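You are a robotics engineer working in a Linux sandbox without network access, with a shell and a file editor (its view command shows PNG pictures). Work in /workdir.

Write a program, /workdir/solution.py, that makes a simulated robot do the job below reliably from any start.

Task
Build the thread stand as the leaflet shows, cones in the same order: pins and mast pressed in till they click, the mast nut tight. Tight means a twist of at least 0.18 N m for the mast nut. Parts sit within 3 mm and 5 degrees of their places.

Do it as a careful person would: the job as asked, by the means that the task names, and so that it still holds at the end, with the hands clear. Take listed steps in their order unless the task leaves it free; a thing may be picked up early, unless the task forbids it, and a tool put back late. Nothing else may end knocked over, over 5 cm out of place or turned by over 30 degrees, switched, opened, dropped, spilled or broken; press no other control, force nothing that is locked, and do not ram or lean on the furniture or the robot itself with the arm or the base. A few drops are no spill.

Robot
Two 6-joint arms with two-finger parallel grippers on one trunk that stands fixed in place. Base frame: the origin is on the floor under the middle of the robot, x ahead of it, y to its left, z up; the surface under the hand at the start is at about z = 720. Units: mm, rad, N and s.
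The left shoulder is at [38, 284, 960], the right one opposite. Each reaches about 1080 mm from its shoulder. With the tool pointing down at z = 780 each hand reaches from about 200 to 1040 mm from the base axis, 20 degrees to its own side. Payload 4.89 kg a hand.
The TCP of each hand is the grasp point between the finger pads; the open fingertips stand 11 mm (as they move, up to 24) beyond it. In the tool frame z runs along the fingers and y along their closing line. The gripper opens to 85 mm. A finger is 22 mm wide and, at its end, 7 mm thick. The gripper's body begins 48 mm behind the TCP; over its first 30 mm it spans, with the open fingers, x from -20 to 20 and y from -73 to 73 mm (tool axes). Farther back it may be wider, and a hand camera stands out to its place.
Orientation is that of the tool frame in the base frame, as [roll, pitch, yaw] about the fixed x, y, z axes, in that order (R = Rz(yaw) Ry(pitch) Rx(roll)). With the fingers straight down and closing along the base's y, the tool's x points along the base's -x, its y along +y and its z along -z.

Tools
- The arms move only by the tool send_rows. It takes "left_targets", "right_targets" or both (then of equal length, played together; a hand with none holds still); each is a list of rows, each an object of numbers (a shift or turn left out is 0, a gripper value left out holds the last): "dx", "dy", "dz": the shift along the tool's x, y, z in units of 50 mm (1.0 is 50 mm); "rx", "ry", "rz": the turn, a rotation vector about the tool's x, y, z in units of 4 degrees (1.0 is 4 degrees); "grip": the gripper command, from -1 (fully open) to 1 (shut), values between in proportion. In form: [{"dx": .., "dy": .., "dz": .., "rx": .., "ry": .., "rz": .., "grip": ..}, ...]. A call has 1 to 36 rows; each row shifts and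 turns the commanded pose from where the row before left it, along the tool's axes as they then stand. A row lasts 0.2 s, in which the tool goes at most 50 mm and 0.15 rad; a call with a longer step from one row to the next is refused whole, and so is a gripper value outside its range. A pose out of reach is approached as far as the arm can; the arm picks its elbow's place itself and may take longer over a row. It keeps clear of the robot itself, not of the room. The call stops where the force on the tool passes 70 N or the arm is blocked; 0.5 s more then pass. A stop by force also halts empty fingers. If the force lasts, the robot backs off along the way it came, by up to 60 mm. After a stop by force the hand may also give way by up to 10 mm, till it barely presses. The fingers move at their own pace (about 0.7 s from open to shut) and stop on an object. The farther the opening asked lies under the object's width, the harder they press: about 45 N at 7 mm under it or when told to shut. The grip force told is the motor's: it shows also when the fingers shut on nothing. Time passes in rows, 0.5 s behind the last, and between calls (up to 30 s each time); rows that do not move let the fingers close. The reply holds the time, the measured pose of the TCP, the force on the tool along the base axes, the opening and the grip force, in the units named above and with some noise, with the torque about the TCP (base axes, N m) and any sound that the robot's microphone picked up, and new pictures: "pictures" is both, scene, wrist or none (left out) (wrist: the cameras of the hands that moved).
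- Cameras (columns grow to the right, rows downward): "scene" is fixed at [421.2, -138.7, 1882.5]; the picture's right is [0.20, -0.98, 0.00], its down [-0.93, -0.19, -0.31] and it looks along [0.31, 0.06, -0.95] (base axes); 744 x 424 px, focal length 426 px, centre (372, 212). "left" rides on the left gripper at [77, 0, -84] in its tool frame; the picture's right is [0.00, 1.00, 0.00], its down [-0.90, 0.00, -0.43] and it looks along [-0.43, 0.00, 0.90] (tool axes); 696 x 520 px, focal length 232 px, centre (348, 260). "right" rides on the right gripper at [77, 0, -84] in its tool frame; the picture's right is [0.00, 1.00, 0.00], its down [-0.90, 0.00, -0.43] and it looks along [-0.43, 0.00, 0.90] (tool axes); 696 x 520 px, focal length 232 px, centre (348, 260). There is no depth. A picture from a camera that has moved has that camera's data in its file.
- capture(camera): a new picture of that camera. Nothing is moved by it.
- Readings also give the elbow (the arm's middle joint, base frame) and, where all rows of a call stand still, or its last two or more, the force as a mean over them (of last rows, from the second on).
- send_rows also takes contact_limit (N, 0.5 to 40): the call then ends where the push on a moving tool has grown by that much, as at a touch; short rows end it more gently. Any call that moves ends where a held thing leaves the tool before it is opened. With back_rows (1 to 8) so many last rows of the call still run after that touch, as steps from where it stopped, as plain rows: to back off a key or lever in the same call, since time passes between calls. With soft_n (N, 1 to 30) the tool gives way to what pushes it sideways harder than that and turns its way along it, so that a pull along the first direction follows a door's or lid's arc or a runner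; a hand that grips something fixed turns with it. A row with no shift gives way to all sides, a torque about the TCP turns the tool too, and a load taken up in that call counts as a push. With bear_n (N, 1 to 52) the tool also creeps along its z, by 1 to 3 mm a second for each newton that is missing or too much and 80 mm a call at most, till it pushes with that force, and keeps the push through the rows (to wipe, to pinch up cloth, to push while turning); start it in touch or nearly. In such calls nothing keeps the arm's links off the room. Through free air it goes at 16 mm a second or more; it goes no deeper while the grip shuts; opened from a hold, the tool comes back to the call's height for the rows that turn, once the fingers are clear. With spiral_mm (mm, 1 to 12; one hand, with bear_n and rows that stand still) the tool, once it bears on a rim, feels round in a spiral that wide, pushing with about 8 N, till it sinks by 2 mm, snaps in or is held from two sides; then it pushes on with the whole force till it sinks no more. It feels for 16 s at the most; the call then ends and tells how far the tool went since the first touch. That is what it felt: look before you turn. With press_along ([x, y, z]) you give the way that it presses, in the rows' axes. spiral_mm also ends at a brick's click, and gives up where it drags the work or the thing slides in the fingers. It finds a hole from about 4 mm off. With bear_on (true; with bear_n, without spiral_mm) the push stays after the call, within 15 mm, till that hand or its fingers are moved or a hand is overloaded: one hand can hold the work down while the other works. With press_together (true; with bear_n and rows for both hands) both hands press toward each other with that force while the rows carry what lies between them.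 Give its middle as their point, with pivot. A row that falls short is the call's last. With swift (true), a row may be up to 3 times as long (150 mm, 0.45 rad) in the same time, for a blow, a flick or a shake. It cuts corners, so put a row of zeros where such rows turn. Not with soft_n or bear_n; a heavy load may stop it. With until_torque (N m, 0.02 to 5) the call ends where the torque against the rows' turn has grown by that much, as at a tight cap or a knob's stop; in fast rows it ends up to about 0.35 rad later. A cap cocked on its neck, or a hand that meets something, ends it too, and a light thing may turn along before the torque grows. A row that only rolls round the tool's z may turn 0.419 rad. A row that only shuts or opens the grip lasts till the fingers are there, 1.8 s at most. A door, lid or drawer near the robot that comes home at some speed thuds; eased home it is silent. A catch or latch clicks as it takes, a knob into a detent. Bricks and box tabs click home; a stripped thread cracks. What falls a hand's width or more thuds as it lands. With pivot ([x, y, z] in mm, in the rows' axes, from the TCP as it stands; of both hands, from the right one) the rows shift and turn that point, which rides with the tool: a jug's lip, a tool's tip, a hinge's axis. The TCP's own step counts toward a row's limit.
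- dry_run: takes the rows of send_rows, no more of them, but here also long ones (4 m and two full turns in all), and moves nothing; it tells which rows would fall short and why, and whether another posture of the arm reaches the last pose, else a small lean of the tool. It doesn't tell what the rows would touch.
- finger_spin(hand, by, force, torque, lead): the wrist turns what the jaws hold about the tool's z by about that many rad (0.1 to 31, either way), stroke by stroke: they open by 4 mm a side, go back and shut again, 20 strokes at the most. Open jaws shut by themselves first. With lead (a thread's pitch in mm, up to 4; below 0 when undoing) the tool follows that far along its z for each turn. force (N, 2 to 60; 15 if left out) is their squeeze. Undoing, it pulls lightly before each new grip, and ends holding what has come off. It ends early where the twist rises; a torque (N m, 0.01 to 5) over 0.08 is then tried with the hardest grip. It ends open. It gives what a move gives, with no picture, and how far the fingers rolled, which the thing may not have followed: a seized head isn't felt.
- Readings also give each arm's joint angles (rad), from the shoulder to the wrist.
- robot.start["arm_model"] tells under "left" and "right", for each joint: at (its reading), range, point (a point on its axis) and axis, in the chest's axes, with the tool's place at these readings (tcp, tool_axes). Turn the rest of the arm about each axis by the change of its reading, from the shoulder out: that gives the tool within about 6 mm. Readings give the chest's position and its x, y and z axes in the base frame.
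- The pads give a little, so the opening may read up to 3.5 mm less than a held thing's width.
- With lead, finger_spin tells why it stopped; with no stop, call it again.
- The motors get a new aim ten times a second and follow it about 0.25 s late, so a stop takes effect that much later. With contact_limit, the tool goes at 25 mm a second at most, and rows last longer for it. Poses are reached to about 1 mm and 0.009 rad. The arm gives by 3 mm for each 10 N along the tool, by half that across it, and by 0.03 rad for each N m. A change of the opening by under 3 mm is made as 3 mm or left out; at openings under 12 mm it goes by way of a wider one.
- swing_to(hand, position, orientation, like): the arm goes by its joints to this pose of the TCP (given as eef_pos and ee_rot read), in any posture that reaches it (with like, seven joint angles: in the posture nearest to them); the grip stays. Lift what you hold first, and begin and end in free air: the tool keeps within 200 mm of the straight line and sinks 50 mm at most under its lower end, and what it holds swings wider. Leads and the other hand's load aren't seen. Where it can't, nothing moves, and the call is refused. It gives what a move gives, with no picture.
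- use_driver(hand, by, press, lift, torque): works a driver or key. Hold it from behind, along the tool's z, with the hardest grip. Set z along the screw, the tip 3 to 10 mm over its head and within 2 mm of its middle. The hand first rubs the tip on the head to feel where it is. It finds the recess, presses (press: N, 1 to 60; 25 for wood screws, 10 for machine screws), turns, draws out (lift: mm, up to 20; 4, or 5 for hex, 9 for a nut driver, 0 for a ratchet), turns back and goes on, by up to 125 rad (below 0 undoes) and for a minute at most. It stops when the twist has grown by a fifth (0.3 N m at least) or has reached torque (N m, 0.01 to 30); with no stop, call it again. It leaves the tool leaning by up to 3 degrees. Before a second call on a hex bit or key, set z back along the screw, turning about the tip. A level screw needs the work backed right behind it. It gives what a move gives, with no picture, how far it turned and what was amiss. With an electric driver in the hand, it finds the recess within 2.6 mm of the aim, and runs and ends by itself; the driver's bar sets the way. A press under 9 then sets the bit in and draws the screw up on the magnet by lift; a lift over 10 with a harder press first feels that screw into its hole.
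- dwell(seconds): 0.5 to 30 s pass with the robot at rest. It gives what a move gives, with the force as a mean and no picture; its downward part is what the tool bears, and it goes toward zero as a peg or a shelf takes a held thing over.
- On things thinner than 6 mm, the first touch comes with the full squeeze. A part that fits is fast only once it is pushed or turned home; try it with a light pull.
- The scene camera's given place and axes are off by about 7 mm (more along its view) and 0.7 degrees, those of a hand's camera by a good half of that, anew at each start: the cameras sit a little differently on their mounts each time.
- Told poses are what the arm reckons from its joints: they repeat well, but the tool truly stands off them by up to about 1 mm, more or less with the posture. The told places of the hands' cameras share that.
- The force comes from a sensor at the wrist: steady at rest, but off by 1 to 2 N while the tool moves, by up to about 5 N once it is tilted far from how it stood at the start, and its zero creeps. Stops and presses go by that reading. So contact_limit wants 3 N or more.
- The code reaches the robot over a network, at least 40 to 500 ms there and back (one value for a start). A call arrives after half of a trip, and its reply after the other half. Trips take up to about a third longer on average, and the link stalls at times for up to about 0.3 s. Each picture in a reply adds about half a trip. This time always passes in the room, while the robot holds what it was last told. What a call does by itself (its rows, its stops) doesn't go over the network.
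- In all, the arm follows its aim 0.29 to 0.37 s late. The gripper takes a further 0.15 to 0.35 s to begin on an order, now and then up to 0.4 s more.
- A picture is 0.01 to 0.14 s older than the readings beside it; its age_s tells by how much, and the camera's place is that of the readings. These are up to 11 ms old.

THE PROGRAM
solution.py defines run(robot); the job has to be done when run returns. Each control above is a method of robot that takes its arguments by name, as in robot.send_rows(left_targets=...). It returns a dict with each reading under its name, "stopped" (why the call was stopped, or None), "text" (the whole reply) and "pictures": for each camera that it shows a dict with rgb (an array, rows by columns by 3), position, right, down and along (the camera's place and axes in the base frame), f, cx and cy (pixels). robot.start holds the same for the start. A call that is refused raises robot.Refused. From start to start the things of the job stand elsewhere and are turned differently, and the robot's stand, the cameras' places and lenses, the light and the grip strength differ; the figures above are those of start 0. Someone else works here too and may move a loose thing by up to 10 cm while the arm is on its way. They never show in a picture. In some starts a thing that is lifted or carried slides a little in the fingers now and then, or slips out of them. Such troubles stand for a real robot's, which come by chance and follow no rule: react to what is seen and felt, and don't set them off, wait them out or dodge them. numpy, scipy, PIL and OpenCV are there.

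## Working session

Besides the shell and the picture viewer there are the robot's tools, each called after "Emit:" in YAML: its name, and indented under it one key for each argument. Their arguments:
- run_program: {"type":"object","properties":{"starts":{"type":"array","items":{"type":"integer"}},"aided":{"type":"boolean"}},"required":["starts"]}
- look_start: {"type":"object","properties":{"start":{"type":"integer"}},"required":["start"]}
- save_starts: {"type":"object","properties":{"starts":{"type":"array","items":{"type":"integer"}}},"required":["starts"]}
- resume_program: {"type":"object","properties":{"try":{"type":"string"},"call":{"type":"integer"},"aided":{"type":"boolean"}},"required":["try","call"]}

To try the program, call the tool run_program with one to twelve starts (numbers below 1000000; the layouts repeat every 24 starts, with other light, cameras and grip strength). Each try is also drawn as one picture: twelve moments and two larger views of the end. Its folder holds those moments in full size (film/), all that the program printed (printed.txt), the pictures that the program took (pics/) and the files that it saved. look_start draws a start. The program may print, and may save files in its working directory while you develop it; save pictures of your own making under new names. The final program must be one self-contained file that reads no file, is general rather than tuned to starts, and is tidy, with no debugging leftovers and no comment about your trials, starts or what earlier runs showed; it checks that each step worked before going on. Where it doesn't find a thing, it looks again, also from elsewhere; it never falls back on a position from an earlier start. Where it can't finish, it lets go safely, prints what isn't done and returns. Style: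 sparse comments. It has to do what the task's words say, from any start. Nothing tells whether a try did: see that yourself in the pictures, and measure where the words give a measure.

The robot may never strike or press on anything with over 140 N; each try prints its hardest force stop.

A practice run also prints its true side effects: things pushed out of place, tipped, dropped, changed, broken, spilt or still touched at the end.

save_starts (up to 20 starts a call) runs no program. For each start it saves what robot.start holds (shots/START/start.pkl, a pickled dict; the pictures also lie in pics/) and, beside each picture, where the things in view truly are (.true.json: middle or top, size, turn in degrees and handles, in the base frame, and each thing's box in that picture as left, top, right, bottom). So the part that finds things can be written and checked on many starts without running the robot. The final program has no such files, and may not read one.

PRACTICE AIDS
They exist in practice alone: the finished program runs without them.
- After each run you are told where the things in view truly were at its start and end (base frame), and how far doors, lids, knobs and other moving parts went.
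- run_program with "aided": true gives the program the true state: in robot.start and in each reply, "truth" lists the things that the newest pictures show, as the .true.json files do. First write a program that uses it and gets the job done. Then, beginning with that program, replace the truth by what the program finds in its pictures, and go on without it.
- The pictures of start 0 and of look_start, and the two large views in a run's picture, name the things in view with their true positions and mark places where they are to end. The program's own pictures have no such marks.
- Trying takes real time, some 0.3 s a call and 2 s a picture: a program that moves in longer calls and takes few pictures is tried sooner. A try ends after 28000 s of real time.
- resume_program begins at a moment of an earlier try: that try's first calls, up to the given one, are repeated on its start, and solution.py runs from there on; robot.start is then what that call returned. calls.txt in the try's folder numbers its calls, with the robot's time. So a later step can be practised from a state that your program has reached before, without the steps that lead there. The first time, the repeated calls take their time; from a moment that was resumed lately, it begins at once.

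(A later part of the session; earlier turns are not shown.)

View /workdir/v/a.png

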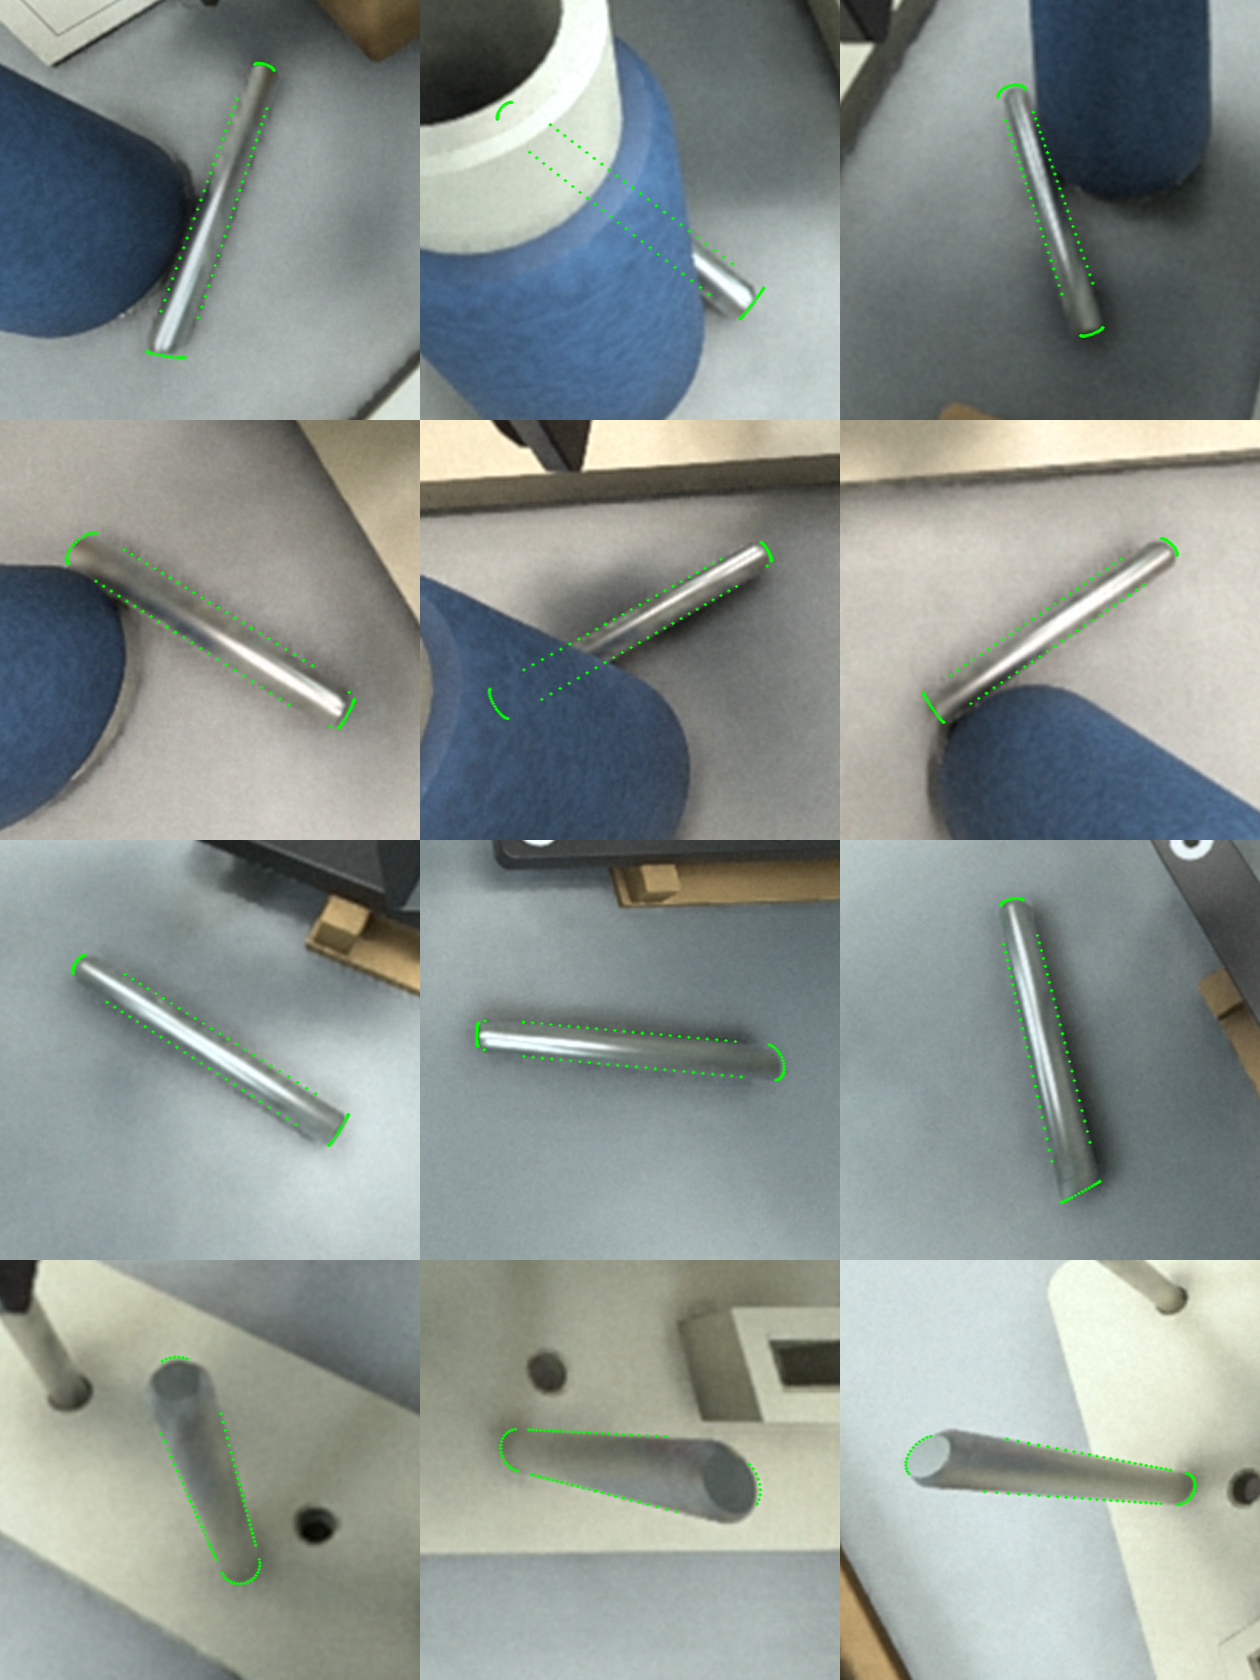

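```bash
cd /workdir && cmp solution.py final_old11.py.txt && echo same && wc solution.py src/* && cat t80.py && ls runs | tail -20
```

```text
same
  2077  12678 100148 solution.py
   213   1058   8323 src/a_motion.py
   235   1385   9808 src/b_shapes.py
   290   1837  14572 src/c_vision.py
   271   1811  13700 src/d_find.py
   402   3038  22660 src/e_plan.py
   694   3774  33335 src/f_job.py
  4182  25581 202546 total
# rebuilds the search of a final-build run from its pictures
from core import *
import core,json,os,sys
from PIL import Image
cv2.setNumThreads(1)
RUN='/workdir/runs/033_start211'; cal=pickle.load(open('/workdir/runs/034_start211/cal.pkl','rb'))
L0=dev.log('/workdir/runs/034_start211')
F={int(os.path.basename(f).split('_')[0]):f for f in glob.glob(RUN+'/pics/*.png') if '000_' not in f}
def make():
    j=Job(FakeRobot(L0[0][2]))
    for a in j.arms: a.camera_fix,a.table,a.table_colour=cal[a.side]
    return j
J=make()
def view(i):
    p=json.load(open(F[i][:-3]+'json')); p['rgb']=np.array(Image.open(F[i]).convert('RGB')); a=J.arms['right' in F[i]]
    M=np.array([p['right'],p['down'],p['along']]); u,_,v=np.linalg.svd(M.T@np.array([[0,1,0],[-.902,0,-.431],[-.431,0,.902]])); a.R=u@v
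    a.p=np.array(p['position'])-a.R@CAMERA; a.width=85
    return View(p,a)
def setup():
    j=J; b=j.bench; j.views=[view(i) for i in (5,9,12,16,20,24,48,52,55,59,63,66)]; j.take_stock()
    pins=sorted(b.loose(PIN),key=lambda t:-t.p[1]); now=[view(i) for i in (133,136,139,143,146,149,155,158,162,165,168,172)]
    for t in pins:
        if fit(nearest(now,t.middle),Thing(PIN_TOP,t.p))[1]<.4: b.things.remove(t)
    b.fill(min(b.seats[:4],key=lambda s:s.p[1]))
    return j,now
if __name__=='__main__':
    j,now=setup(); b=j.bench; print([(str(t),t.p.round()) for t in b.things if t.kind in(PIN,BASE)],list(map(str,j.missing())))
    pt=np.array([782,-94,752.]); ims=[]
    def note(*a):
        if a[0]=='guesses': print('leads',[(p.tolist(),s) for p,s in a[2][:5]])
        if a[0]=='recognised': print('   rec',a[2].round(),a[3],round(a[4],2),flush=True)
    core.note=note
    def inspect(t,*_):
        for ids in ((176,179,182),(187,190,194)):
            vs=[view(i) for i in ids]
            if all(v.shows(t.middle) for v in vs) and apart(np.mean([v.eye for v in vs],0),t.middle)<90: print('   close',ids); return vs
        return nearest(now,t.middle)
    j.inspect=inspect; j.adopt=lambda p: (print('ADOPT',p.middle,p.axis),found.append(p)); found=[]
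    j.seek(j.missing()[0],now,j.views)
    ids=sorted([i for i in F if 130<i<330 and view(i).shows(pt)],key=lambda i:norm(view(i).eye-pt))[:8]
    for i in ids:
        v=view(i); ims.append(overlay(v,found,330,box=(*v.project(pt),70*v.f/norm(v.eye-pt)),text=f'{i} {v.eye.round()}'))
    save(ims,4)
032_start197
032_start198
032_start199
032_start200
032_start201
032_start202
032_start203
033_start204
033_start205
033_start206
033_start207
033_start208
033_start209
033_start210
033_start211
033_start212
033_start213
033_start214
033_start215
034_start211
```

```bash
cd /workdir && cat src/d_find.py
```

```text
CONE_TONES = {"brown": (-1.0, 0.28, 0.31), "blue": (-0.66, -0.3, -0.31),
              "yellow": (-0.2, 0.26, 1.2), "white": (0.05, 0.02, 0.06)}


def tint(red, yellow, slack):
    return lambda _, r, y: np.exp(-((r - red) / slack) ** 2 - ((y - yellow) / (1.5 * slack)) ** 2)


def redness(light, red, yellow):
    return step_up(red, 0.45, 0.8)


def brassiness(light, red, yellow):
    return step_up(yellow, 0.5, 0.85)


def feltiness(light, red, yellow):
    return step_up(-light, 0.3, 0.55) * tint(0, 0, 0.12)(light, red, yellow)


def darkness(light, red, yellow):
    return step_up(-light, 0.2, 0.5) * tint(0, 0, 0.25)(light, red, yellow)


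def creaminess(light, red, yellow):
    return step_up(light, -0.1, 0.15) * tint(0.03, 0.15, 0.06)(light, red, yellow)


def woodiness(light, red, yellow):
    return tint(0.28, 0.48, 0.15)(light, red, yellow)


def paperiness(light, red, yellow):
    return step_up(light, -0.15, 0.1) * step_up(yellow, 0.01, 0.06) * step_up(-yellow, -0.3, -0.2) * (red > -0.1)


def gleam(pixels):
    """Light streaks up to that wide, as run along a steel pin."""
    kernel = cv2.getStructuringElement(cv2.MORPH_ELLIPSE, (int(pixels) | 1,) * 2)
    return lambda light, *_: step_up(cv2.morphologyEx(cv2.GaussianBlur(light, (0, 0), 0.8), cv2.MORPH_TOPHAT, kernel),
                                     0.04, 0.25)


def bareness(light, red, yellow):
    return (abs(light) < 0.4) * (abs(red) < 0.1) * (abs(yellow) < 0.1)


def within(r0, r1):
    return lambda x, y: (np.hypot(x, y) >= r0) & (np.hypot(x, y) < r1)


def boxed(half_x, half_y, rim=0, gap=2):
    inside = lambda x, y, more: (abs(x) < half_x + more) & (abs(y) < half_y + more)
    return lambda x, y: inside(x, y, rim) & ~inside(x, y, gap) if rim else inside(x, y, 0)


def nearest(views, point):
    """The closest views that show the point, all from one hand."""
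    views = sorted((v for v in views if v.shows(point)), key=lambda v: norm(v.eye - point))
    return [v for v in views if v.arm is views[0].arm][:2]


def colour_of(cone, views):
    points = cone.to_world(np.outer(np.arange(15, 90, 10), UP))
    tones = [np.stack([view.sample(t, points[None])[0] for t in view.tones()], 1)[view.shows(points)] for view in views]
    tone = np.median(np.concatenate(tones + [np.zeros((1, 3))]), 0)
    return min(CONE_TONES, key=lambda name: norm((tone - CONE_TONES[name]) * [0.2, 1, 0.7]))


def find_upright(kind, views, plan, z):
    """All round parts of this kind that stand on the level z, the best match first."""
    if kind is CONE:
        ring = plan.stencil(16, lambda x, y: within(10.8, 15)(x, y) + 0.5 * within(15, 30)(x, y))
        score = plan.blend(views, lightness, z + 116, ring)
    else:
        feature, level, hole, radius = {HOLDER: (redness, 22, 0, 19), NUT: (brassiness, 10, 0, 14),
                                        PAD: (feltiness, 7, 8, 28)}[kind]
        score = plan.contrast(plan.blend(views, feature, z + level), radius + 14,
                              within(hole, radius), within(radius + 3, radius + 12))
    found = []
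    for xy, _ in plan.peaks(score, 0.33, 35):
        thing, match = fit(nearest(views, np.r_[xy, z + kind.height]), Thing(kind, np.r_[xy, z]))
        if match > 0.42:
            thing.colour = colour_of(thing, views) if kind is CONE else ""
            found.append((match, thing))
    return [thing for _, thing in sorted(found, key=lambda f: -f[0])]


def pad_board(pads, z):
    """The board and its pedestals, from the pads that lie on them."""
    things = [Thing(PEDESTAL, np.r_[pad.p[:2], z]) for pad in pads]
    if len(pads) == 4:
        corners = np.array([pad.p[0] + 1j * pad.p[1] for pad in pads])
        middle = corners.mean()
        yaw = np.angle(-((corners - middle) ** 4).sum()) / 4
        things.append(Thing(BOARD, np.array([middle.real, middle.imag, z]), spin(yaw)))
    return things


def find_slab(kind, views, plan, z):
    """The base or the rack."""
    slab = kind.pieces[0]
    half_x, half_y, _ = slab.half
    image = plan.blend(views, creaminess if kind is BASE else woodiness, z + slab.z_top)
    score, yaw = plan.best_turns(image, np.hypot(half_x, half_y) + 20, boxed(half_x, half_y),
                                 boxed(half_x, half_y, 16), range(-90, 90, 3))
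    for xy, cell in plan.peaks(score, 0.25, 100, 2):
        near = nearest(views, np.r_[xy, z + slab.z_top])
        fits = [fit(near, Thing(kind, np.r_[xy, z], spin(yaw[cell] + turn)), (8, 5, 3, 2, 1.5))
                for turn in ((0,) if kind is BASE else (0, np.pi))]
        thing, match = max(fits, key=lambda f: f[1])
        if match > 0.45:
            return thing


def find_leaflet(views, plan, z, base):
    """By the step from the table to the paper along its lower edge."""
    image = plan.blend(views, paperiness, z) * (plan.xy[..., 0] > base.p[0] + 60)
    strip = lambda x, y: (x > 0) & (x < 32) & (abs(y) < 212)
    around = lambda x, y: (x > -24) & (x < 32) & (abs(y) < 270) & ~((x > 0) & (abs(y) < 220))
    score, yaw = plan.best_turns(image, 272, strip, around, range(-30, 31, 2))
    fits = [fit(views, Thing(LEAFLET, np.r_[xy, z], spin(yaw[cell])), (20, 12, 6, 3, 2))
            for xy, cell in plan.peaks(score, 0.1, 25, 14)]
    return max(fits + [(None, 0.3)], key=lambda f: f[1])[0]


def look_of(part):
    if part.kind is CONE:
        return tint(*CONE_TONES[part.colour][1:], 0.25)
    return {PAD: feltiness, HOLDER: redness, GUIDE: darkness, NUT: brassiness}.get(part.kind, tint(0, 0.05, 0.3))


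def standing_pin(thing):
    return thing.kind is PIN and thing.upright


def guess_strays(part, views, bench):
    """Poses in which a part like this may have come to rest, each with a score."""
    plan, guesses = Plan(((bench.wall + 430) / 2, 0), ((bench.wall - 390) / 2, 780)), []
    for posture, floor in itertools.product(part.kind.postures, (0, 18)):
        half_x, half_y, half_z = np.ptp(part.kind.skin @ posture.T, axis=0) / 2
        image = plan.blend(views, look_of(part), bench.z + floor + half_z)
        score, yaw = plan.best_turns(image, np.hypot(half_x, half_y) + 22, boxed(half_x, half_y),
                                     boxed(half_x, half_y, 20, 9), np.arange(0, 180, min(300 / half_x, 15)))
        score *= apart(abs(plan.xy), np.array(SHOULDER)) < REACH
        for xy, cell in plan.peaks(score, 0.14, 50, 5 + int(half_x / 25)):
            turns = (0, np.pi) if half_x > 40 else np.radians(np.arange(0, 360, 30))
            for guess in (bench.rest(part, posture, xy, yaw[cell] + turn) for turn in turns):
                if not any(norm(guess.p - g.p) < 3 and norm((guess.R - g.R)[:, 2 if g.kind.round else slice(3)]) < 0.1
                           for _, g in guesses):
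                    guesses.append((score[cell], guess))
    return [(score, g) for score, g in guesses if not standing_pin(g) or score * novelty(g, views) > 0.27]


def novelty(thing, news):
    """How much the pictures have changed where the thing's upper part would show."""
    points = thing.skin[thing.skin[:, 2] > thing.middle[2]]
    changes = [view.sample(view.fresh.astype(np.float32), points[None])[0][view.shows(points)] for view in news]
    return np.concatenate(changes + [[0.3]]).mean()


def colour_seen(part, views):
    points = part.middle + 0.7 * (part.skin - part.middle)
    looks = [(view, look_of(part)(*view.tones()).astype(np.float32)) for view in views]
    return np.concatenate([[0.5]] + [v.sample(look, points[None])[0][v.shows(points)] for v, look in looks]).mean()


def trace_pin(guess, views, bench, spread, trust=0.0):
    """Lays a pin on the gleam near the guess; spread gives how far along, across and up (mm), in yaw and in slope."""
    parts, images = hulls_of(*[t for t in bench.things if t.kind in PARTS and t is not guess]), []
    for view in views:
        image = gleam(2 + 10 * view.f / norm(view.eye - guess.middle))(*view.tones())
        image[view.hand | view.cover(hulls_of(*bench.all(LEAFLET)))] = 0.4 * trust
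        image[view.cover(parts)] = 0.25 + 0.15 * trust
        images.append(cv2.GaussianBlur(image, (0, 0), 1))
    along, weights = np.r_[np.linspace(-42, 42, 15), -57, -50, 50, 57], np.r_[np.ones(15), -np.ones(4) / 2] / 15
    yaw, rng = np.arctan2(guess.axis[1], guess.axis[0]), np.random.default_rng(0)
    start = np.r_[0, 0, 0, yaw, np.arcsin(guess.axis[2])]
    poses = start + spread * rng.normal(size=(4000, 5))
    for shrink in 0.6 ** np.arange(2, 10):
        axes = heading(poses[:, 3]) * np.cos(poses[:, 4:]) + UP * np.sin(poses[:, 4:])
        points = (guess.middle + poses[:, :3] @ spin(yaw).T)[:, None] + axes[:, None] * along[:, None]
        points[..., 2] += np.maximum(bench.ground(points[:, :15]) + 5 - points[:, :15, 2], 0).max(1, keepdims=True)
        match = np.mean([view.sample(image, points + 2.5 * UP) for view, image in zip(views, images)], 0) @ weights
        straying = (((poses - start) / np.maximum(spread, 0.01)) ** 2).sum(1)
        best = np.argsort(0.008 * points[:, 7, 2] + 0.015 * trust * straying - match)[:30]
        poses = np.repeat(poses[best], 40, 0) + shrink * np.array(spread) * rng.normal(size=(1200, 5))
    axis = axes[best[0]]
    side = unit(np.cross(UP, axis))
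    pin = Thing(PIN, points[best[0], 7] - 45 * axis, np.c_[np.cross(side, axis), side, axis])
    return pin, match[best[0]] + trust / 10


def refit(thing, views, bench, blockers=()):
    """Corrects the pose of a thing that should be about where it was."""
    if standing_pin(thing):
        top, match = fit(views, Thing(PIN_TOP, thing.p), blockers=blockers)
        return Thing(PIN, top.p, thing.R), match
    if thing.kind is PIN:
        return trace_pin(thing, views, bench, (3, 3, 0, 0.04, 0), trust=1.0)
    found = fit(views, thing, blockers=blockers)
    if found[1] < 0.4 and not thing.upright:  # it may have rolled
        found = fit(views, thing, (16, 10, 6, 3, 1.5), blockers=blockers)
    return found


def collar_seen(mast, views):
    """How black the pictures are where the mast's collar should be."""
    faces = mast.to_world(COLLAR.middle + CIRCLE[::9] * COLLAR.half)
    spots = [(view, faces[norm(faces - view.eye, axis=1).argmin()]) for view in views]
    lights = [np.mean(view.sample(view.rgb, spot[None, None]) / view.arm.table_colour)
              for view, spot in spots if view.shows(spot)]
    return np.mean(1 - step_up(np.array(lights), 0.4, 0.65)) if lights else 0.0


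def racked_mast(rack, fitted):
    """The mast as it leans in the rack. A lean towards its narrow sides is left out: the jaws will right that."""
    upright = Thing(MAST, rack.at(0, RACK_MAST, RACK_FLOOR), rack.R)
    leans = [np.zeros(3), *CIRCLE[::6] * [5, 8, 0], *CIRCLE[::3] * [9, 15, 0]]
    found, match = max((fitted(in_hole(upright, lean), (14, 9, 6, 3, 1.5), in_hole, (5, 5, 5)) for lean in leans),
                       key=lambda f: f[1])
    upright.R = spin(found.yaw)
    mast = in_hole(upright, np.array([0, 100 * pitch_of(found, found.yaw), 0]))
    mast.on = rack
    return mast, match + 0.04


def recognise(guesses, views, bench, turns=1):
    """The guess that suits the views best, fitted to them, and how well it does.

    A long part is tried all along its line, in up to that many of the ways in which it may be turned."""
    if not views:
        return guesses[0], 0.0
    low = min(guess.middle[2] for guess in guesses)
    blockers = [t for t in bench.things if t.kind in PARTS and t.at(0, 0, t.kind.height)[2] > low + 10]

    def fitted(guess, reaches=(10, 6, 3, 1.5), *freedom):
        found, match = fit(views, guess, reaches, *freedom, blockers=blockers, strict=True)
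        return found, match * (0.6 + 0.4 * collar_seen(found, views) if found.kind is MAST else 1)

    fits, loose = [], [guess for guess in guesses if not (guess.on or standing_pin(guess))]
    for guess in [guess for guess in guesses if guess not in loose]:
        if guess.kind is MAST and guess.on.kind is RACK:
            fits.append(racked_mast(guess.on, fitted))
            continue
        exposed, bias = (Thing(PIN_TOP, guess.p), -0.05) if guess.kind is PIN else (guess, 0.04)
        found, match = fitted(exposed, (8, 5, 3, 1.5))
        fits.append((guess if guess.on else Thing(PIN, found.p), (match + bias) * (apart(found.p, guess.p) < 9)))
    if loose and loose[0].kind is PIN:
        traced = [trace_pin(guess, views, bench, (18, 9, 6, 0.2, 0.25)) for guess in loose[:3]]
        for spread in ((25, 9, 6, 0.2, 0.25), (20, 3, 3, 0.05, 0.1)):
            traced.append(trace_pin(max(traced, key=lambda f: f[1])[0], views, bench, spread))
        fits += [(pin, match - 0.2) for pin, match in traced]
    elif loose:
        flat = sorted(map(fitted, loose), key=lambda f: -f[1])
        distinct = [a for i, (a, _) in enumerate(flat) if all(norm(a.R - b.R) > 1 for b, _ in flat[:i])]
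        for best in distinct[:turns]:
            yaw = best.lengthwise
            length = np.ptp(best.skin @ heading(yaw))
            for slide in np.arange(9, 0.4 * length * (length > 80), 9):
                spots = [best.middle + s * slide * heading(yaw) for s in (-1, 1)]
                flat += [fitted(bench.rest(best, spin(-yaw) @ best.R, spot[:2], yaw)) for spot in spots]
        for (level, _), reach in itertools.product(sorted(flat, key=lambda f: -f[1])[:6], (5, 11)):
            part, match = fitted(level, (reach, 0.6 * reach, 2.5, 1.5), in_space, (10,) * 6)
            sunk = (bench.ground(part.skin, -2) - part.skin[:, 2]).max() > 4
            if part.skin[:, 2].min() > bench.z - 4 and norm(part.middle - level.middle) < 25:
                fits.append((part, match - 0.07 - 0.2 * sunk))
        fits += flat
    return max(fits, key=lambda f: f[1])
```

```bash
cd /workdir && cat src/f_job.py
```

```text
# ---------------------------------------------------------------- the job

# Poses of the left hand, z over the table; the right hand mirrors them.
STATIONS = ((640, 430, 340, 0, 0), (620, 110, 340, 0, 0), (800, 90, 340, 0, 0), (830, 400, 340, 0, 0),
            (930, 480, 340, 2.7, -0.35), (930, 160, 340, 2.5, -0.35))
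MORE_STATIONS = ((500, 200, 340, 0, 0), (740, 260, 340, 0, 0), (700, 600, 340, 0, 0), (900, 330, 340, 2.6, -0.2))
HOME = (480, 600, 370, 0, 0)
CHECK_POSES = ((0, 0, 210), (0, 0.45, 180), (1.5, 0.1, 180), (2.6, 0, 220), (-1.5, 0.1, 180), (-0.3, -0.25, 180))
BENEATH = {HOLDER: (PIN_TOP, SEATS[PIN].level), MAST: (SOCKET, 0),
           GUIDE: (MAST, SEATS[MAST].level), NUT: (GUIDE, SEATS[GUIDE].level)}
PECKS = ((0, 0), (1, 0), (-1, 0), (0, 1), (0, -1), (2, 0), (-2, 0), (1, 1), (-1, -1), (1, -1), (-1, 1), (3, 0), (-3, 0))
NUT_TORQUE = 0.3
PATIENCE, SEARCHES = 30, 4  # steps without a part being mounted, and searches in vain


class Hands:
    """Moving, looking, taking and putting down."""

    def __init__(self, robot):
        self.robot, self.bench = robot, Bench()
        self.arms = [Arm(robot, side) for side in ("left", "right")]
        self.duds = []  # places where a part was sought or gripped in vain
        self.attempts = 0  # at mounting the part in hand

    def move(self, arm, *corners, **options):
        """Returns whether the hand touched something."""
        stopped = arm.follow(*corners, **options)
        if stopped and "as much as was asked" not in stopped: note("stop", stopped[:90], arm.p, arm.force)  #DEV
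        if arm.held and not arm.gripping():
            arm.wait(1)
            if not arm.gripping():
                lost, arm.held = arm.load(), None
                note("LOST", lost, lost.p, arm.width, arm.squeeze, arm.reply.get("heard"))  #DEV
                arm.jaws(arm.hold[0].opening)
                self.ascend(arm)
                raise Trouble(f"the {lost} slipped out of the fingers")
        if arm.held and "left the tool" in str(stopped) and len(corners) == 1:  # it only slid
            return self.move(arm, *corners, **options)
        if stopped and "contact_limit" not in options:
            raise Trouble(f"the {arm.side} arm was stopped: {stopped}")
        return bool(stopped)

    def ascend(self, arm):
        """Straight up, till the hand is over anything that may stand on the table."""
        self.move(arm, *self.bench.climb(arm, arm.aim, HEADROOM))

    def station(self, arm, pose):
        return moved(np.array(pose) * [1, arm.sign, 1, arm.sign, 1], self.bench.z * UP)

    def park(self, *arms):
        for arm in arms:
            if norm(arm.p - self.station(arm, HOME)[:3]) > 20:
                across, down, gap = self.bench.route(arm, self.station(arm, HOME), arm.width)
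                self.cross(arm, across + down, gap)

    def cross(self, arm, corners, gap, **options):
        """Follows a planned way, feeling along it if it is tight."""
        if gap < 3: note("tight route", gap, arm.q, corners[-1])  #DEV
        if gap < -8 or self.move(arm, *corners, **options, **({"contact_limit": 8} if gap < 0 else {})):
            raise Trouble(f"something is in the way of the {arm.side} arm")
        arm.anchor()

    def travel(self, arm, goal, width):
        """Takes an empty hand to a place over the goal; returns the corners of the way down."""
        self.park(*[other for other in self.arms if other is not arm])
        across, down, gap = self.bench.route(arm, goal, max(width, arm.width))
        self.cross(arm, across, gap)
        if abs(width - arm.width) > 3:
            arm.jaws(width)
        return down or [goal]

    def go(self, arm, goal, width=85):
        self.move(arm, *self.travel(arm, goal, width))

    def carry(self, arm, goal):
        self.cross(arm, *self.bench.low_route(arm, goal), step=26)

    def look(self, arm):
        return View(arm.picture(), arm)

    def look_from(self, arm, q):
        self.go(arm, q)
        return self.look(arm)

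    def locate(self, thing, view):
        """Refits a thing that should be in view, or what carries it."""
        bench, thing = self.bench, thing.on or thing
        found, match = refit(thing, [view], bench, [t for t in bench.things if t.on is thing])
        note("locate", thing, found.p - thing.p, wrap(found.yaw - thing.yaw) * 100, match)  #DEV
        if thing.kind is BASE and match < 0.65:
            found = find_slab(BASE, [view], Plan(thing.p[:2], (340, 340), 4.0), thing.p[2])
            if found and mismatch(found, thing) > 6:
                bench.put(thing, found)
                raise Trouble("the base has moved")
        elif match > 0.4 and mismatch(found, thing) < 25:
            bench.put(thing, found)
        else:
            if thing.kind in PARTS:
                bench.things.remove(thing)
            raise Trouble(f"the {thing} is not where it was")

    def reach_for(self, way, width):
        """Takes the fingers down to the way's pose, as corrected by two looks at the part."""
        arm, part, before = way.arm, way.part, copy.copy(way.part)
        self.bench.failed.append(way.q)
        down = self.travel(arm, backed_off(way.q, 70), width)
        self.locate(part, self.look(arm))
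        self.move(arm, *down)
        arm.anchor()
        self.locate(part, self.look(arm))
        turn = part.R @ before.R.T
        q = np.r_[part.p + turn @ (way.q[:3] - before.p), way.q[3] + np.arctan2(turn[1, 0], turn[0, 0]), way.q[4]]
        self.move(arm, backed_off(q, 55))
        arm.idle_force = arm.force
        touched = self.move(arm, q, contact_limit=6)
        note("reach", part, arm.side, q, arm.p - q[:3], touched, arm.force)  #DEV
        if norm(arm.p - q[:3]) > 4:
            self.move(arm, backed_off(q, 70))
            raise Trouble(f"the hand met something on its way to the {part}")
        if touched:
            self.relax(arm)

    def grasp(self, way):
        bench, arm, part, grip = self.bench, way.arm, way.part, way.hold[0]
        self.reach_for(way, grip.opening)
        arm.jaws(max(grip.width - grip.pinch, 0))
        arm.shut_width = arm.width
        note("grasp", part, arm.width, arm.squeeze, arm.force)  #DEV
        if not (arm.gripping() and -grip.give < arm.width - grip.width < 2.5):
            arm.jaws(grip.opening)
            self.move(arm, backed_off(arm.aim, 70))
            if part.kind in PARTS:
                bench.things.remove(part)
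                self.duds.append(part.middle)
            raise Trouble(f"the fingers did not close on the {part}")
        bench.failed.pop()

    def pick(self, way):
        arm, part = way.arm, way.part
        self.grasp(way)
        arm.held, arm.hold = as_held(part, way.hold[0], arm), way.hold
        self.bench.things.remove(part)
        self.attempts = 0
        self.move(arm, moved(arm.aim, self.bench.rise(part) * (part.axis if part.on else UP)))

    def lower(self, arm, place):
        """Lowers the load till it touches; returns its height over the place."""
        self.move(arm, moved(arm.aim, UP * (place.p[2] - arm.load().p[2] - 2)), contact_limit=5)
        note("lower", arm.load().p - place.p, arm.force, arm.clicked)  #DEV
        return arm.load().p[2] - place.p[2]

    def push(self, arm, force):
        """Pushes down till the force has grown by that much; what has clicked already needs only a light push."""
        force = 8 if arm.clicked else force
        self.move(arm, moved(arm.aim, -UP * (12 + force / 2)), step=2, contact_limit=force)
        note("push", arm.p, arm.force, arm.clicked)  #DEV

    def relax(self, arm):
        """Takes the push off the work."""
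        for _ in range(3):
            push = arm.force[2] - arm.idle_force[2]
            if push < 3:
                break
            self.move(arm, moved(arm.aim, UP * push / 2.2))
        arm.sync()

    def release(self, arm, part):
        arm.held = None
        self.relax(arm)
        arm.jaws(arm.hold[0].width + 12)
        self.move(arm, withdrawn(arm.aim, self.bench.way_out(part)))

    def put_down(self, way):
        arm, spot = way.arm, way.part
        self.carry(arm, holding(arm, spot, way.q[3], 25))
        arm.idle_force = arm.force
        self.lower(arm, spot)
        self.bench.things.append(spot)
        self.release(arm, spot)


class Stocktaker(Hands):
    """Finding out where everything is, at the start and after a mishap."""

    def __init__(self, robot):
        super().__init__(robot)
        self.base = Thing(BASE, np.zeros(3))
        for kind in PARTS:
            for y, colour in zip((0,) if kind in (MAST, GUIDE, NUT) else PLACES, CONE_ORDER):
                self.bench.seats.append(Thing(kind, np.array([0.0, y, SEATS[kind].level]),
                                              colour=colour if kind is CONE else "", on=self.base, mounted=True))
        self.views, self.stock = [], []  # the last survey in which all was accounted for, and what it showed
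        self.strays, self.futile = [], 0  # parts found again, and searches in a row that left one missing

    def sweep(self, arm, stations):
        return [self.look_from(arm, self.station(arm, pose)) for pose in stations]

    def survey(self, stations=STATIONS):
        return [view for arm in self.arms for view in self.sweep(arm, stations)]

    def check_camera(self, arm):
        """Surveys the arm's side and calibrates its camera on the guide."""
        z, views = self.bench.z, self.sweep(arm, STATIONS)
        table = Plan((700, 0), (250, 400), 10).level(z)
        arm.table_colour = np.median([np.median(v.sample(v.rgb, table)[v.shows(table)], 0) for v in views[:4]], 0)
        guide = find_guide(views, Plan(), z + 18) or find_guide(self.sweep(arm, MORE_STATIONS), Plan(), z + 18)
        if guide is None:
            raise Trouble("the guide was not found")
        bearing = arm.bearing(guide.p)
        spot = (arm.shoulder + heading(bearing) * min(apart(guide.p, arm.shoulder), 740))[:2]
        self.go(arm, np.r_[spot, z + 340, bearing, 0])
        close = []
        for yaw, tilt, height in CHECK_POSES:
            self.move(arm, np.r_[spot, z + height, bearing + yaw, tilt])
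            close.append(self.look(arm))
        self.move(arm, np.r_[spot, z + 340, bearing, 0])
        arm.camera_fix, eyelets = calibrate(close, guide)
        arm.table = eyelets - 28
        for view in views:
            view.refresh()
        self.views += views
        note("camera", arm.side, arm.camera_fix, arm.table)  #DEV
        dev.pickle.dump({a.side: (a.camera_fix, a.table or 720, a.table_colour) for a in self.arms}, open("cal.pkl", "wb"))  #DEV

    def missing(self):
        """The seats for which no part is known."""
        parts = [t for kind in PARTS for t in self.bench.loose(kind)] + [arm.held for arm in self.arms if arm.held]
        names, seats = [str(part) for part in parts], []
        for seat in self.bench.seats:
            if str(seat) in names:
                names.remove(str(seat))
            else:
                seats.append(seat)
        return seats

    def take_stock(self):
        """Finds the kit as it is laid out at the start."""
        bench = self.bench
        bench.z = np.mean([arm.table for arm in self.arms])
        self.find_kit(self.views)
        if self.missing() or not bench.one(LEAFLET):
            self.find_kit(self.views + self.survey(MORE_STATIONS))
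        if not (bench.one(BASE) and bench.one(RACK)):
            self.views = self.survey()
            raise Trouble("the base or the rack was not found")
        self.remember(self.views)

    def find_kit(self, views):
        bench, z, coarse, fine = self.bench, self.bench.z, Plan(cell=4.0), Plan()
        base, rack = find_slab(BASE, views, coarse, z), find_slab(RACK, views, coarse, z)
        bench.things = []
        if not (base and rack):
            return
        bench.put(self.base, base)
        bench.things += [self.base, rack] + self.rack_places(PIN, rack) + self.rack_places(MAST, rack)
        leaflet = find_leaflet(views, coarse, z, base)
        for kind in (PAD, HOLDER, CONE, NUT):
            for part in find_upright(kind, views, fine, z + 18 * (kind is PAD)):
                printed = leaflet and leaflet.distance(part.p) < 10
                twice = any(apart(t.p, part.p) < 25 for t in bench.things if t.kind in PARTS)
                if str(part) in map(str, self.missing()) and not (printed or twice):
                    bench.things.append(part)
        bench.things += pad_board(bench.all(PAD), z)
        guide = find_guide(views, fine, z + 18)
        if guide:
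            guide = fit(nearest(views, guide.p), guide, (3, 2, 1.5))[0]
            bench.things += [guide, Thing(CRADLE, guide.at(0, 0, -18), guide.R)]
            bench.things += [Thing(TRESTLE, guide.at(0, y, -18), guide.R) for y in (-82, 82)]
        bench.wall = max([t.p[0] + 45 for t in bench.things] + [leaflet.p[0] + 150 if leaflet else rack.p[0] + 200])
        bench.things += [leaflet] if leaflet else []

    @staticmethod
    def rack_places(kind, rack):
        holes = {PIN: RACK_PINS, MAST: (RACK_MAST,)}.get(kind, ())
        return [Thing(kind, rack.at(0, y, RACK_FLOOR), rack.R, on=rack) for y in holes]

    def remember(self, views):
        self.views, self.stock = views, [copy.copy(thing) for thing in self.bench.things]
        note("stock", [(str(t), t.p[:2].round()) for t in self.stock if t.kind in PARTS + (BASE,) and not t.mounted], "missing", list(map(str, self.missing())))  #DEV

    def review(self):
        """Looks the table over again, and searches for the parts that are not where they were."""
        bench, views = self.bench, self.survey()
        for thing in list(bench.things):
            if thing.kind in PARTS + (BASE, RACK) and not thing.on:
                blockers = [t for t in bench.things if t.kind in PARTS and t is not thing]
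                near = nearest(views, thing.middle)
                found, match = refit(thing, near, bench, blockers)
                if thing.kind in PARTS:
                    if match < 0.25 or match < 0.45 and colour_seen(thing, near) < 0.1:
                        note("pruned", thing, thing.p, match)  #DEV
                        bench.things.remove(thing)
                elif match > 0.6:
                    bench.put(thing, found)
                else:
                    bench.put(thing, find_slab(thing.kind, views, Plan(cell=4.0), bench.z) or thing)
        if not self.missing():
            self.remember(views)
        for seat in self.missing():
            self.seek(seat, views, self.views)
        if self.missing():
            more = self.survey(MORE_STATIONS)
            for seat in self.missing():
                self.seek(seat, more, [])
        self.futile = self.futile + 1 if self.missing() else 0

    def berths(self, wanted):
        """The holes and posts into or onto which a part like this may have fallen."""
        bench = self.bench
        places = self.rack_places(wanted.kind, bench.one(RACK))
< truncated lines 313-370 >
...(part) and part.kind in (PAD, HOLDER, CONE, GUIDE) and mismatch(part, seat) < 4:
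                return self.bench.fill(seat)
        self.bench.things.append(part)
        self.strays.append(part)


class Job(Stocktaker):
    def __init__(self, robot):
        super().__init__(robot)
        self.doubt = False
        self.prepared_for = None

    def seats_for(self, kind):
        return [seat for seat in self.bench.seats if seat.kind is kind]

    # ---- mounting

    def approach(self, way):
        """Brings the load just over its seat, aiming at what it has to go on or in."""
        arm, seat, yaw = way.arm, way.part, way.q[3]
        fitting = SEATS[seat.kind]
        side = heading(yaw + np.pi / 2)
        aside = 45 * side * np.sign(side @ (arm.shoulder - seat.p)) * (seat.kind in (HOLDER, GUIDE))
        self.carry(arm, moved(holding(arm, seat, yaw, fitting.hover), aside))
        view = self.look(arm)
        self.locate(seat, view)
        place = copy.copy(seat)
        if seat.kind in BENEATH:
            kind, level = BENEATH[seat.kind]
            expected = Thing(kind, seat.p + UP * (level - fitting.level), seat.R)
            found, match = fit([view], expected, (5, 3, 2, 1.5), leeway=(3, 3, 1))
            note("under", expected, found.p - expected.p, match)  #DEV
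            if match > 0.55 and apart(found.p, expected.p) < 5:
                place.p = place.p + found.p - expected.p
        self.move(arm, holding(arm, place, yaw, fitting.hover))
        arm.idle_force = arm.force
        if not self.move(arm, holding(arm, place, yaw, fitting.entry + 5), contact_limit=5):
            arm.settle(place.p, arm.held.p)

    def peck(self, arm, seat, sure=False):
        """One try at the seat; returns how high over it the load stops."""
        height = self.lower(arm, seat)
        if seat.kind in PRESSED:
            self.push(arm, 20 if sure or height < SEATS[seat.kind].caught else 14)
        return arm.load().p[2] - seat.p[2]

    def insert(self, arm, seat):
        """Lets the load down, trying round the aim till it clicks or sinks in. It may have slid in the fingers."""
        fitting, aim, tries = SEATS[seat.kind], arm.aim.copy(), []
        for ahead, aside in PECKS:
            q = moved(aim, spin(aim[3]) @ [ahead, aside, 0] * fitting.step)
            if tries:
                self.move(arm, moved(arm.aim, UP * (aim[2] - arm.aim[2])), q)
            tries.append((self.peck(arm, seat), q))
            if arm.clicked or seat.kind is not PIN and tries[-1][0] < fitting.caught:
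                return
            aim[2] = max(aim[2], arm.p[2] + 4 + fitting.entry * (seat.kind in PRESSED))
            low, q = min(tries, key=lambda t: t[0])
            if low < -15:
                break
            if max(height for height, _ in tries) - low > fitting.dip:
                if low < tries[-1][0]:
                    self.move(arm, moved(arm.aim, UP * (aim[2] - arm.aim[2])), np.r_[q[:2], aim[2:]])
                if self.peck(arm, seat, True) < low + fitting.dip / 2:
                    return
        self.move(arm, moved(arm.aim, UP * (aim[2] - arm.aim[2] + 10)))
        raise Trouble(f"the {seat} did not find its way into its place")

    def press(self, seat):
        """Presses a pin or the mast home with shut fingertips; returns whether it is home."""
        top, ways = seat.at(0, 0, seat.kind.height), []
        for arm in self.arms:
            yaws = arm.bearing(top) + np.radians(np.arange(-180, 181, 12))
            q = np.array([np.r_[top + UP * fingertip(0), yaw, 0] for yaw in yaws])
            others = self.bench.having([t for t in self.bench.things if apart(t.p, top) > 6 or t.kind is BASE])
            cost = others.rate(arm, np.stack([q, moved(q, 20 * UP)]), 0)
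            ways.append(Way(cost.min(), arm, q=q[cost.argmin()]))
        way = cheapest(ways)
        if way.cost == np.inf:
            return False
        arm = way.arm
        self.go(arm, moved(way.q, 20 * UP), 0)
        arm.settle(top)
        arm.clicked = False
        touched = self.move(arm, moved(arm.aim, -25 * UP), contact_limit=5)
        if touched:
            self.push(arm, 36)
            self.push(arm, 12)
        home = touched and (arm.clicked or abs(arm.p[2] - way.q[2]) < 1.2)
        self.move(arm, moved(way.q, 20 * UP))
        return home

    def screw(self, arm, way, most, **options):
        """Turns the nut till the twist rises; returns how far the fingers rolled and why they stopped."""
        rolled, stopped = 0.0, None
        while not stopped and rolled < most:
            reply = arm.read(self.robot.finger_spin(hand=arm.side, by=12 * way, force=20, lead=float(way), **options))
            rolled, stopped = rolled + max(abs(reply["fingers rolled"]), 1), reply["stopped"]
            note("spin", arm.p, arm.q[3], rolled, stopped, reply.get("heard"))  #DEV
        arm.sync()
        return rolled, str(stopped)

    def tighten(self, arm):
        """Returns whether the nut ran down its whole thread and came tight; if not, it is undone."""
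        arm.held = None
        rolled, stopped = self.screw(arm, 1, 70, torque=NUT_TORQUE)
        tight = rolled > 25 and "rose to the torque" in stopped
        if not tight:
            self.screw(arm, -1, 44)
        return tight

    def mount(self, arm):
        bench, kind = self.bench, arm.held.kind
        seats = [seat for seat in self.seats_for(bench.seats[0].kind) if str(seat) == str(arm.held)]
        way = cheapest(w for seat in seats for w in bench.ways(arm, seat, [arm.hold], True))
        self.attempts += 1
        if way.cost == np.inf or self.attempts > 2:
            return self.get_rid(arm)
        seat = way.part
        bench.failed.append(way.q)
        arm.clicked = False
        try:
            self.approach(way)
            self.insert(arm, seat)
        except Trouble:
            if not (kind in PRESSED and arm.clicked):
                raise
        bench.failed.pop()
        home = self.tighten(arm) if kind is NUT else arm.clicked
        standing = Thing(kind, seat.p, seat.R, seat.colour, self.base)
        bench.things.append(standing)
        self.release(arm, seat)
        if kind in PRESSED:
            home = home or self.press(seat)
        elif kind is not NUT:
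            bench.things.remove(standing)
            found, match = fit([self.look(arm)], seat, (4, 2.5, 1.5))
            note("verify", seat, found.p - seat.p, wrap(found.yaw - seat.yaw) * 100, match)  #DEV
            home = match > 0.45 and apart(found.p, seat.p) < 4.5
        if not home:
            raise Trouble(f"the {seat} is not home")
        bench.things = [thing for thing in bench.things if thing is not standing]
        bench.fill(seat)

    # ---- making room and reach

    def get_rid(self, arm):
        spots = self.bench.free_spots(arm.load(), self.views)
        way = cheapest(w for spot in spots for w in self.bench.ways(arm, spot, [arm.hold], True))
        if way.cost == np.inf:
            raise Trouble(f"there is no room to put the {arm.held} down")
        self.put_down(way)

    def set_aside(self, part, later, worth=np.inf):
        """Moves a part to a free spot from which it can be taken to its seat later, if that costs less than worth."""
        later, options = later.having([t for t in later.things if t is not part]), []
        spots = list(self.bench.free_spots(part, self.views))
        for spot in spots:
            there = self.bench.transfer(self.arms, [part], [spot])
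            if total_cost(there) < np.inf:
                onward = total_cost(later.transfer(self.arms, [spot], self.seats_for(part.kind)))
                if onward == np.inf and needs_standing(spot):  # it can be stood up in a further move
                    onward = 30 + total_cost(later.transfer(self.arms, [spot], [s for s in spots if s.upright]))
                if onward < worth:
                    options.append((total_cost(there) + onward + 8 * needs_standing(spot), there))
        if options:
            take, give = min(options, key=lambda option: option[0])[1]
            note("aside", part, give.part.p, take.cost + give.cost, take.arm.side, take.q, give.q)  #DEV
            self.pick(take)
            self.put_down(give)
        return bool(options)

    def make_room(self, way, others):
        """Moves the one of these parts that is most in the way."""
        if way.cost == np.inf or not others:
            return False
        path = np.r_[[backed_off(way.q, 70), way.q], between(way.q, moved(way.q, way.stroke), 15)]
        other = min(others, key=lambda t: self.bench.having([t]).clearance(way.arm, path, way.hold[0].opening).min())
        note("make room", other)  #DEV
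        return self.set_aside(other, self.bench)

    def shove(self, way):
        note("shove", way.part, way.cost, way.arm and way.arm.side, way.q, way.stroke)  #DEV
        if way.cost == np.inf:
            return False
        arm = way.arm
        self.reach_for(way, 0)
        self.bench.things.remove(way.part)
        self.doubt = True
        self.move(arm, moved(arm.aim, way.stroke), contact_limit=8)
        clear = moved(arm.aim, -4 * unit(way.stroke))
        self.move(arm, clear, moved(clear, 70 * UP))
        return True

    def dislodge(self, part):
        """Clears the way to a part that no grip can get at, or pushes it out into the open."""
        bench = self.bench
        others = [t for kind in PARTS for t in bench.loose(kind) if t is not part]
        cleared = bench.having([t for t in bench.things if t not in others])
        grip = cheapest(w for arm in self.arms for w in cleared.ways(arm, part, holds_for(part.kind)))
        if self.make_room(grip, others):
            return True
        shove, free_shove = (cheapest(b.shoves(self.arms, part)) for b in (bench, cleared))
        return free_shove.cost < shove.cost - 4 and self.make_room(free_shove, others) or self.shove(shove)

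    def draw_base_near(self):
        """Slides the base a little if no hand could stand upright over the mast."""
        base, bench = self.base, self.bench
        others = [t for t in bench.things if t is not base and t.on is not base]

        def stretch(shift):
            top = base.p + shift + UP * 294
            return min(arm.links(np.r_[top, arm.bearing(top), 0])["stretch"] for arm in self.arms)

        def will_do(shift):
            return stretch(shift) < MAX_STRETCH - 8 and min(t.distance(base.skin + shift).min() for t in others) > 6

        if stretch(0) < MAX_STRETCH - 1.5:
            return False
        shifts = sorted((np.array([x, y, 0]) for x in range(-120, 1, 4) for y in range(-120, 121, 4)), key=norm)
        shift = next(filter(will_do, shifts), None)
        way = cheapest(w for arm in self.arms for w in bench.ways(arm, base, holds_for(BASE)))
        note("drag", shift, way.cost)  #DEV
        if shift is None or way.cost == np.inf:
            return False
        arm = way.arm
        self.grasp(way)
        self.move(arm, moved(arm.aim, shift * (1 + 2 / norm(shift))), step=6)
        self.move(arm, arm.q)
        arm.jaws(44)
        self.move(arm, backed_off(arm.aim, 70))
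        bench.put(base, base.shifted(shift))
        self.doubt = True
        return True

    def clear_ahead(self, kind):
        """Moves a part now if it would be hard to get at once the stand is built up."""
        bench = self.bench
        before = [seat for seat in bench.seats if PARTS.index(seat.kind) < PARTS.index(kind)]
        used = {seat.kind for seat in before}
        later = bench.having([t for t in bench.things if t.mounted or t.kind not in used] + before)
        for part in bench.loose(kind) if before else ():
            cost = total_cost(later.transfer(self.arms, [part], self.seats_for(kind)))
            if cost > 9:
                return self.set_aside(part, later, cost - 4)
        return False

    # ---- deciding

    def next_part(self):
        bench, kind = self.bench, self.bench.seats[0].kind
        for seat in self.missing():
            if seat.kind is kind:
                raise Trouble(f"the {seat} was not found")
        if self.prepared_for is not kind:
            if self.draw_base_near() or self.clear_ahead(GUIDE) or self.clear_ahead(NUT):
                return
            self.prepared_for = kind
        parts = [part for part in bench.loose(kind) if part in self.strays][:1] or bench.loose(kind)
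        take, _ = bench.transfer(self.arms, parts, self.seats_for(kind))
        note("====", kind.name, take.cost, _.cost, take.arm and take.arm.side, take.q, _.q)  #DEV
        part = take.part or parts[0]
        failures = sum(apart(q, part.middle) < 80 for q in bench.failed)
        if failures % 3 == 2 and not (part.upright or part.on) and self.shove(cheapest(bench.shoves(self.arms, part))):
            return
        if (take.part is None or needs_standing(part)) and self.set_aside(part, bench):
            return
        if take.part is None:
            if self.dislodge(part):
                return
            bench.things.remove(part)
            self.duds.append(part.middle)
            raise Trouble(f"the {part} is out of reach")
        self.pick(take)

    def step(self):
        for arm in self.arms:
            if arm.table is None:
                return self.check_camera(arm)
            if arm.held:
                return self.mount(arm)
        if not self.stock:
            self.take_stock()
        elif self.doubt:
            self.review()
        else:
            return self.next_part()
        self.doubt = False

    def build(self):
        """Works till the stand is built or nothing helps any more; returns what last went wrong."""
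        idle, trouble = 0, None
        while self.bench.seats and idle < PATIENCE and self.futile < SEARCHES:
            left = len(self.bench.seats)
            try:
                self.step()
            except (Trouble, self.robot.Refused, ValueError, IndexError) as caught:
                if not isinstance(caught, Trouble): note("EXCEPTION", __import__("traceback").format_exc())  #DEV
                note("TROUBLE", caught)  #DEV
                trouble, self.doubt = caught, True
            if len(self.bench.seats) < left:
                idle, self.doubt = 0, False
            else:
                idle += 1
        return trouble

    def let_go(self):
        for arm in self.arms:
            try:
                if arm.held:
                    self.get_rid(arm)
                self.park(arm)
            except (Trouble, self.robot.Refused) as trouble:
                print(f"The {arm.side} hand could not withdraw: {trouble}.")


def run(robot):
    robot = dev.Rec(robot)  #DEV
    global REC; REC = robot  #DEV
    job = Job(robot)
    trouble = job.build()
    job.let_go()
    if job.bench.seats:
        print(f"Not finished: {trouble}. Still to mount: {', '.join(map(str, job.bench.seats))}.")
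        robot.capture(camera="scene")  #DEV
```

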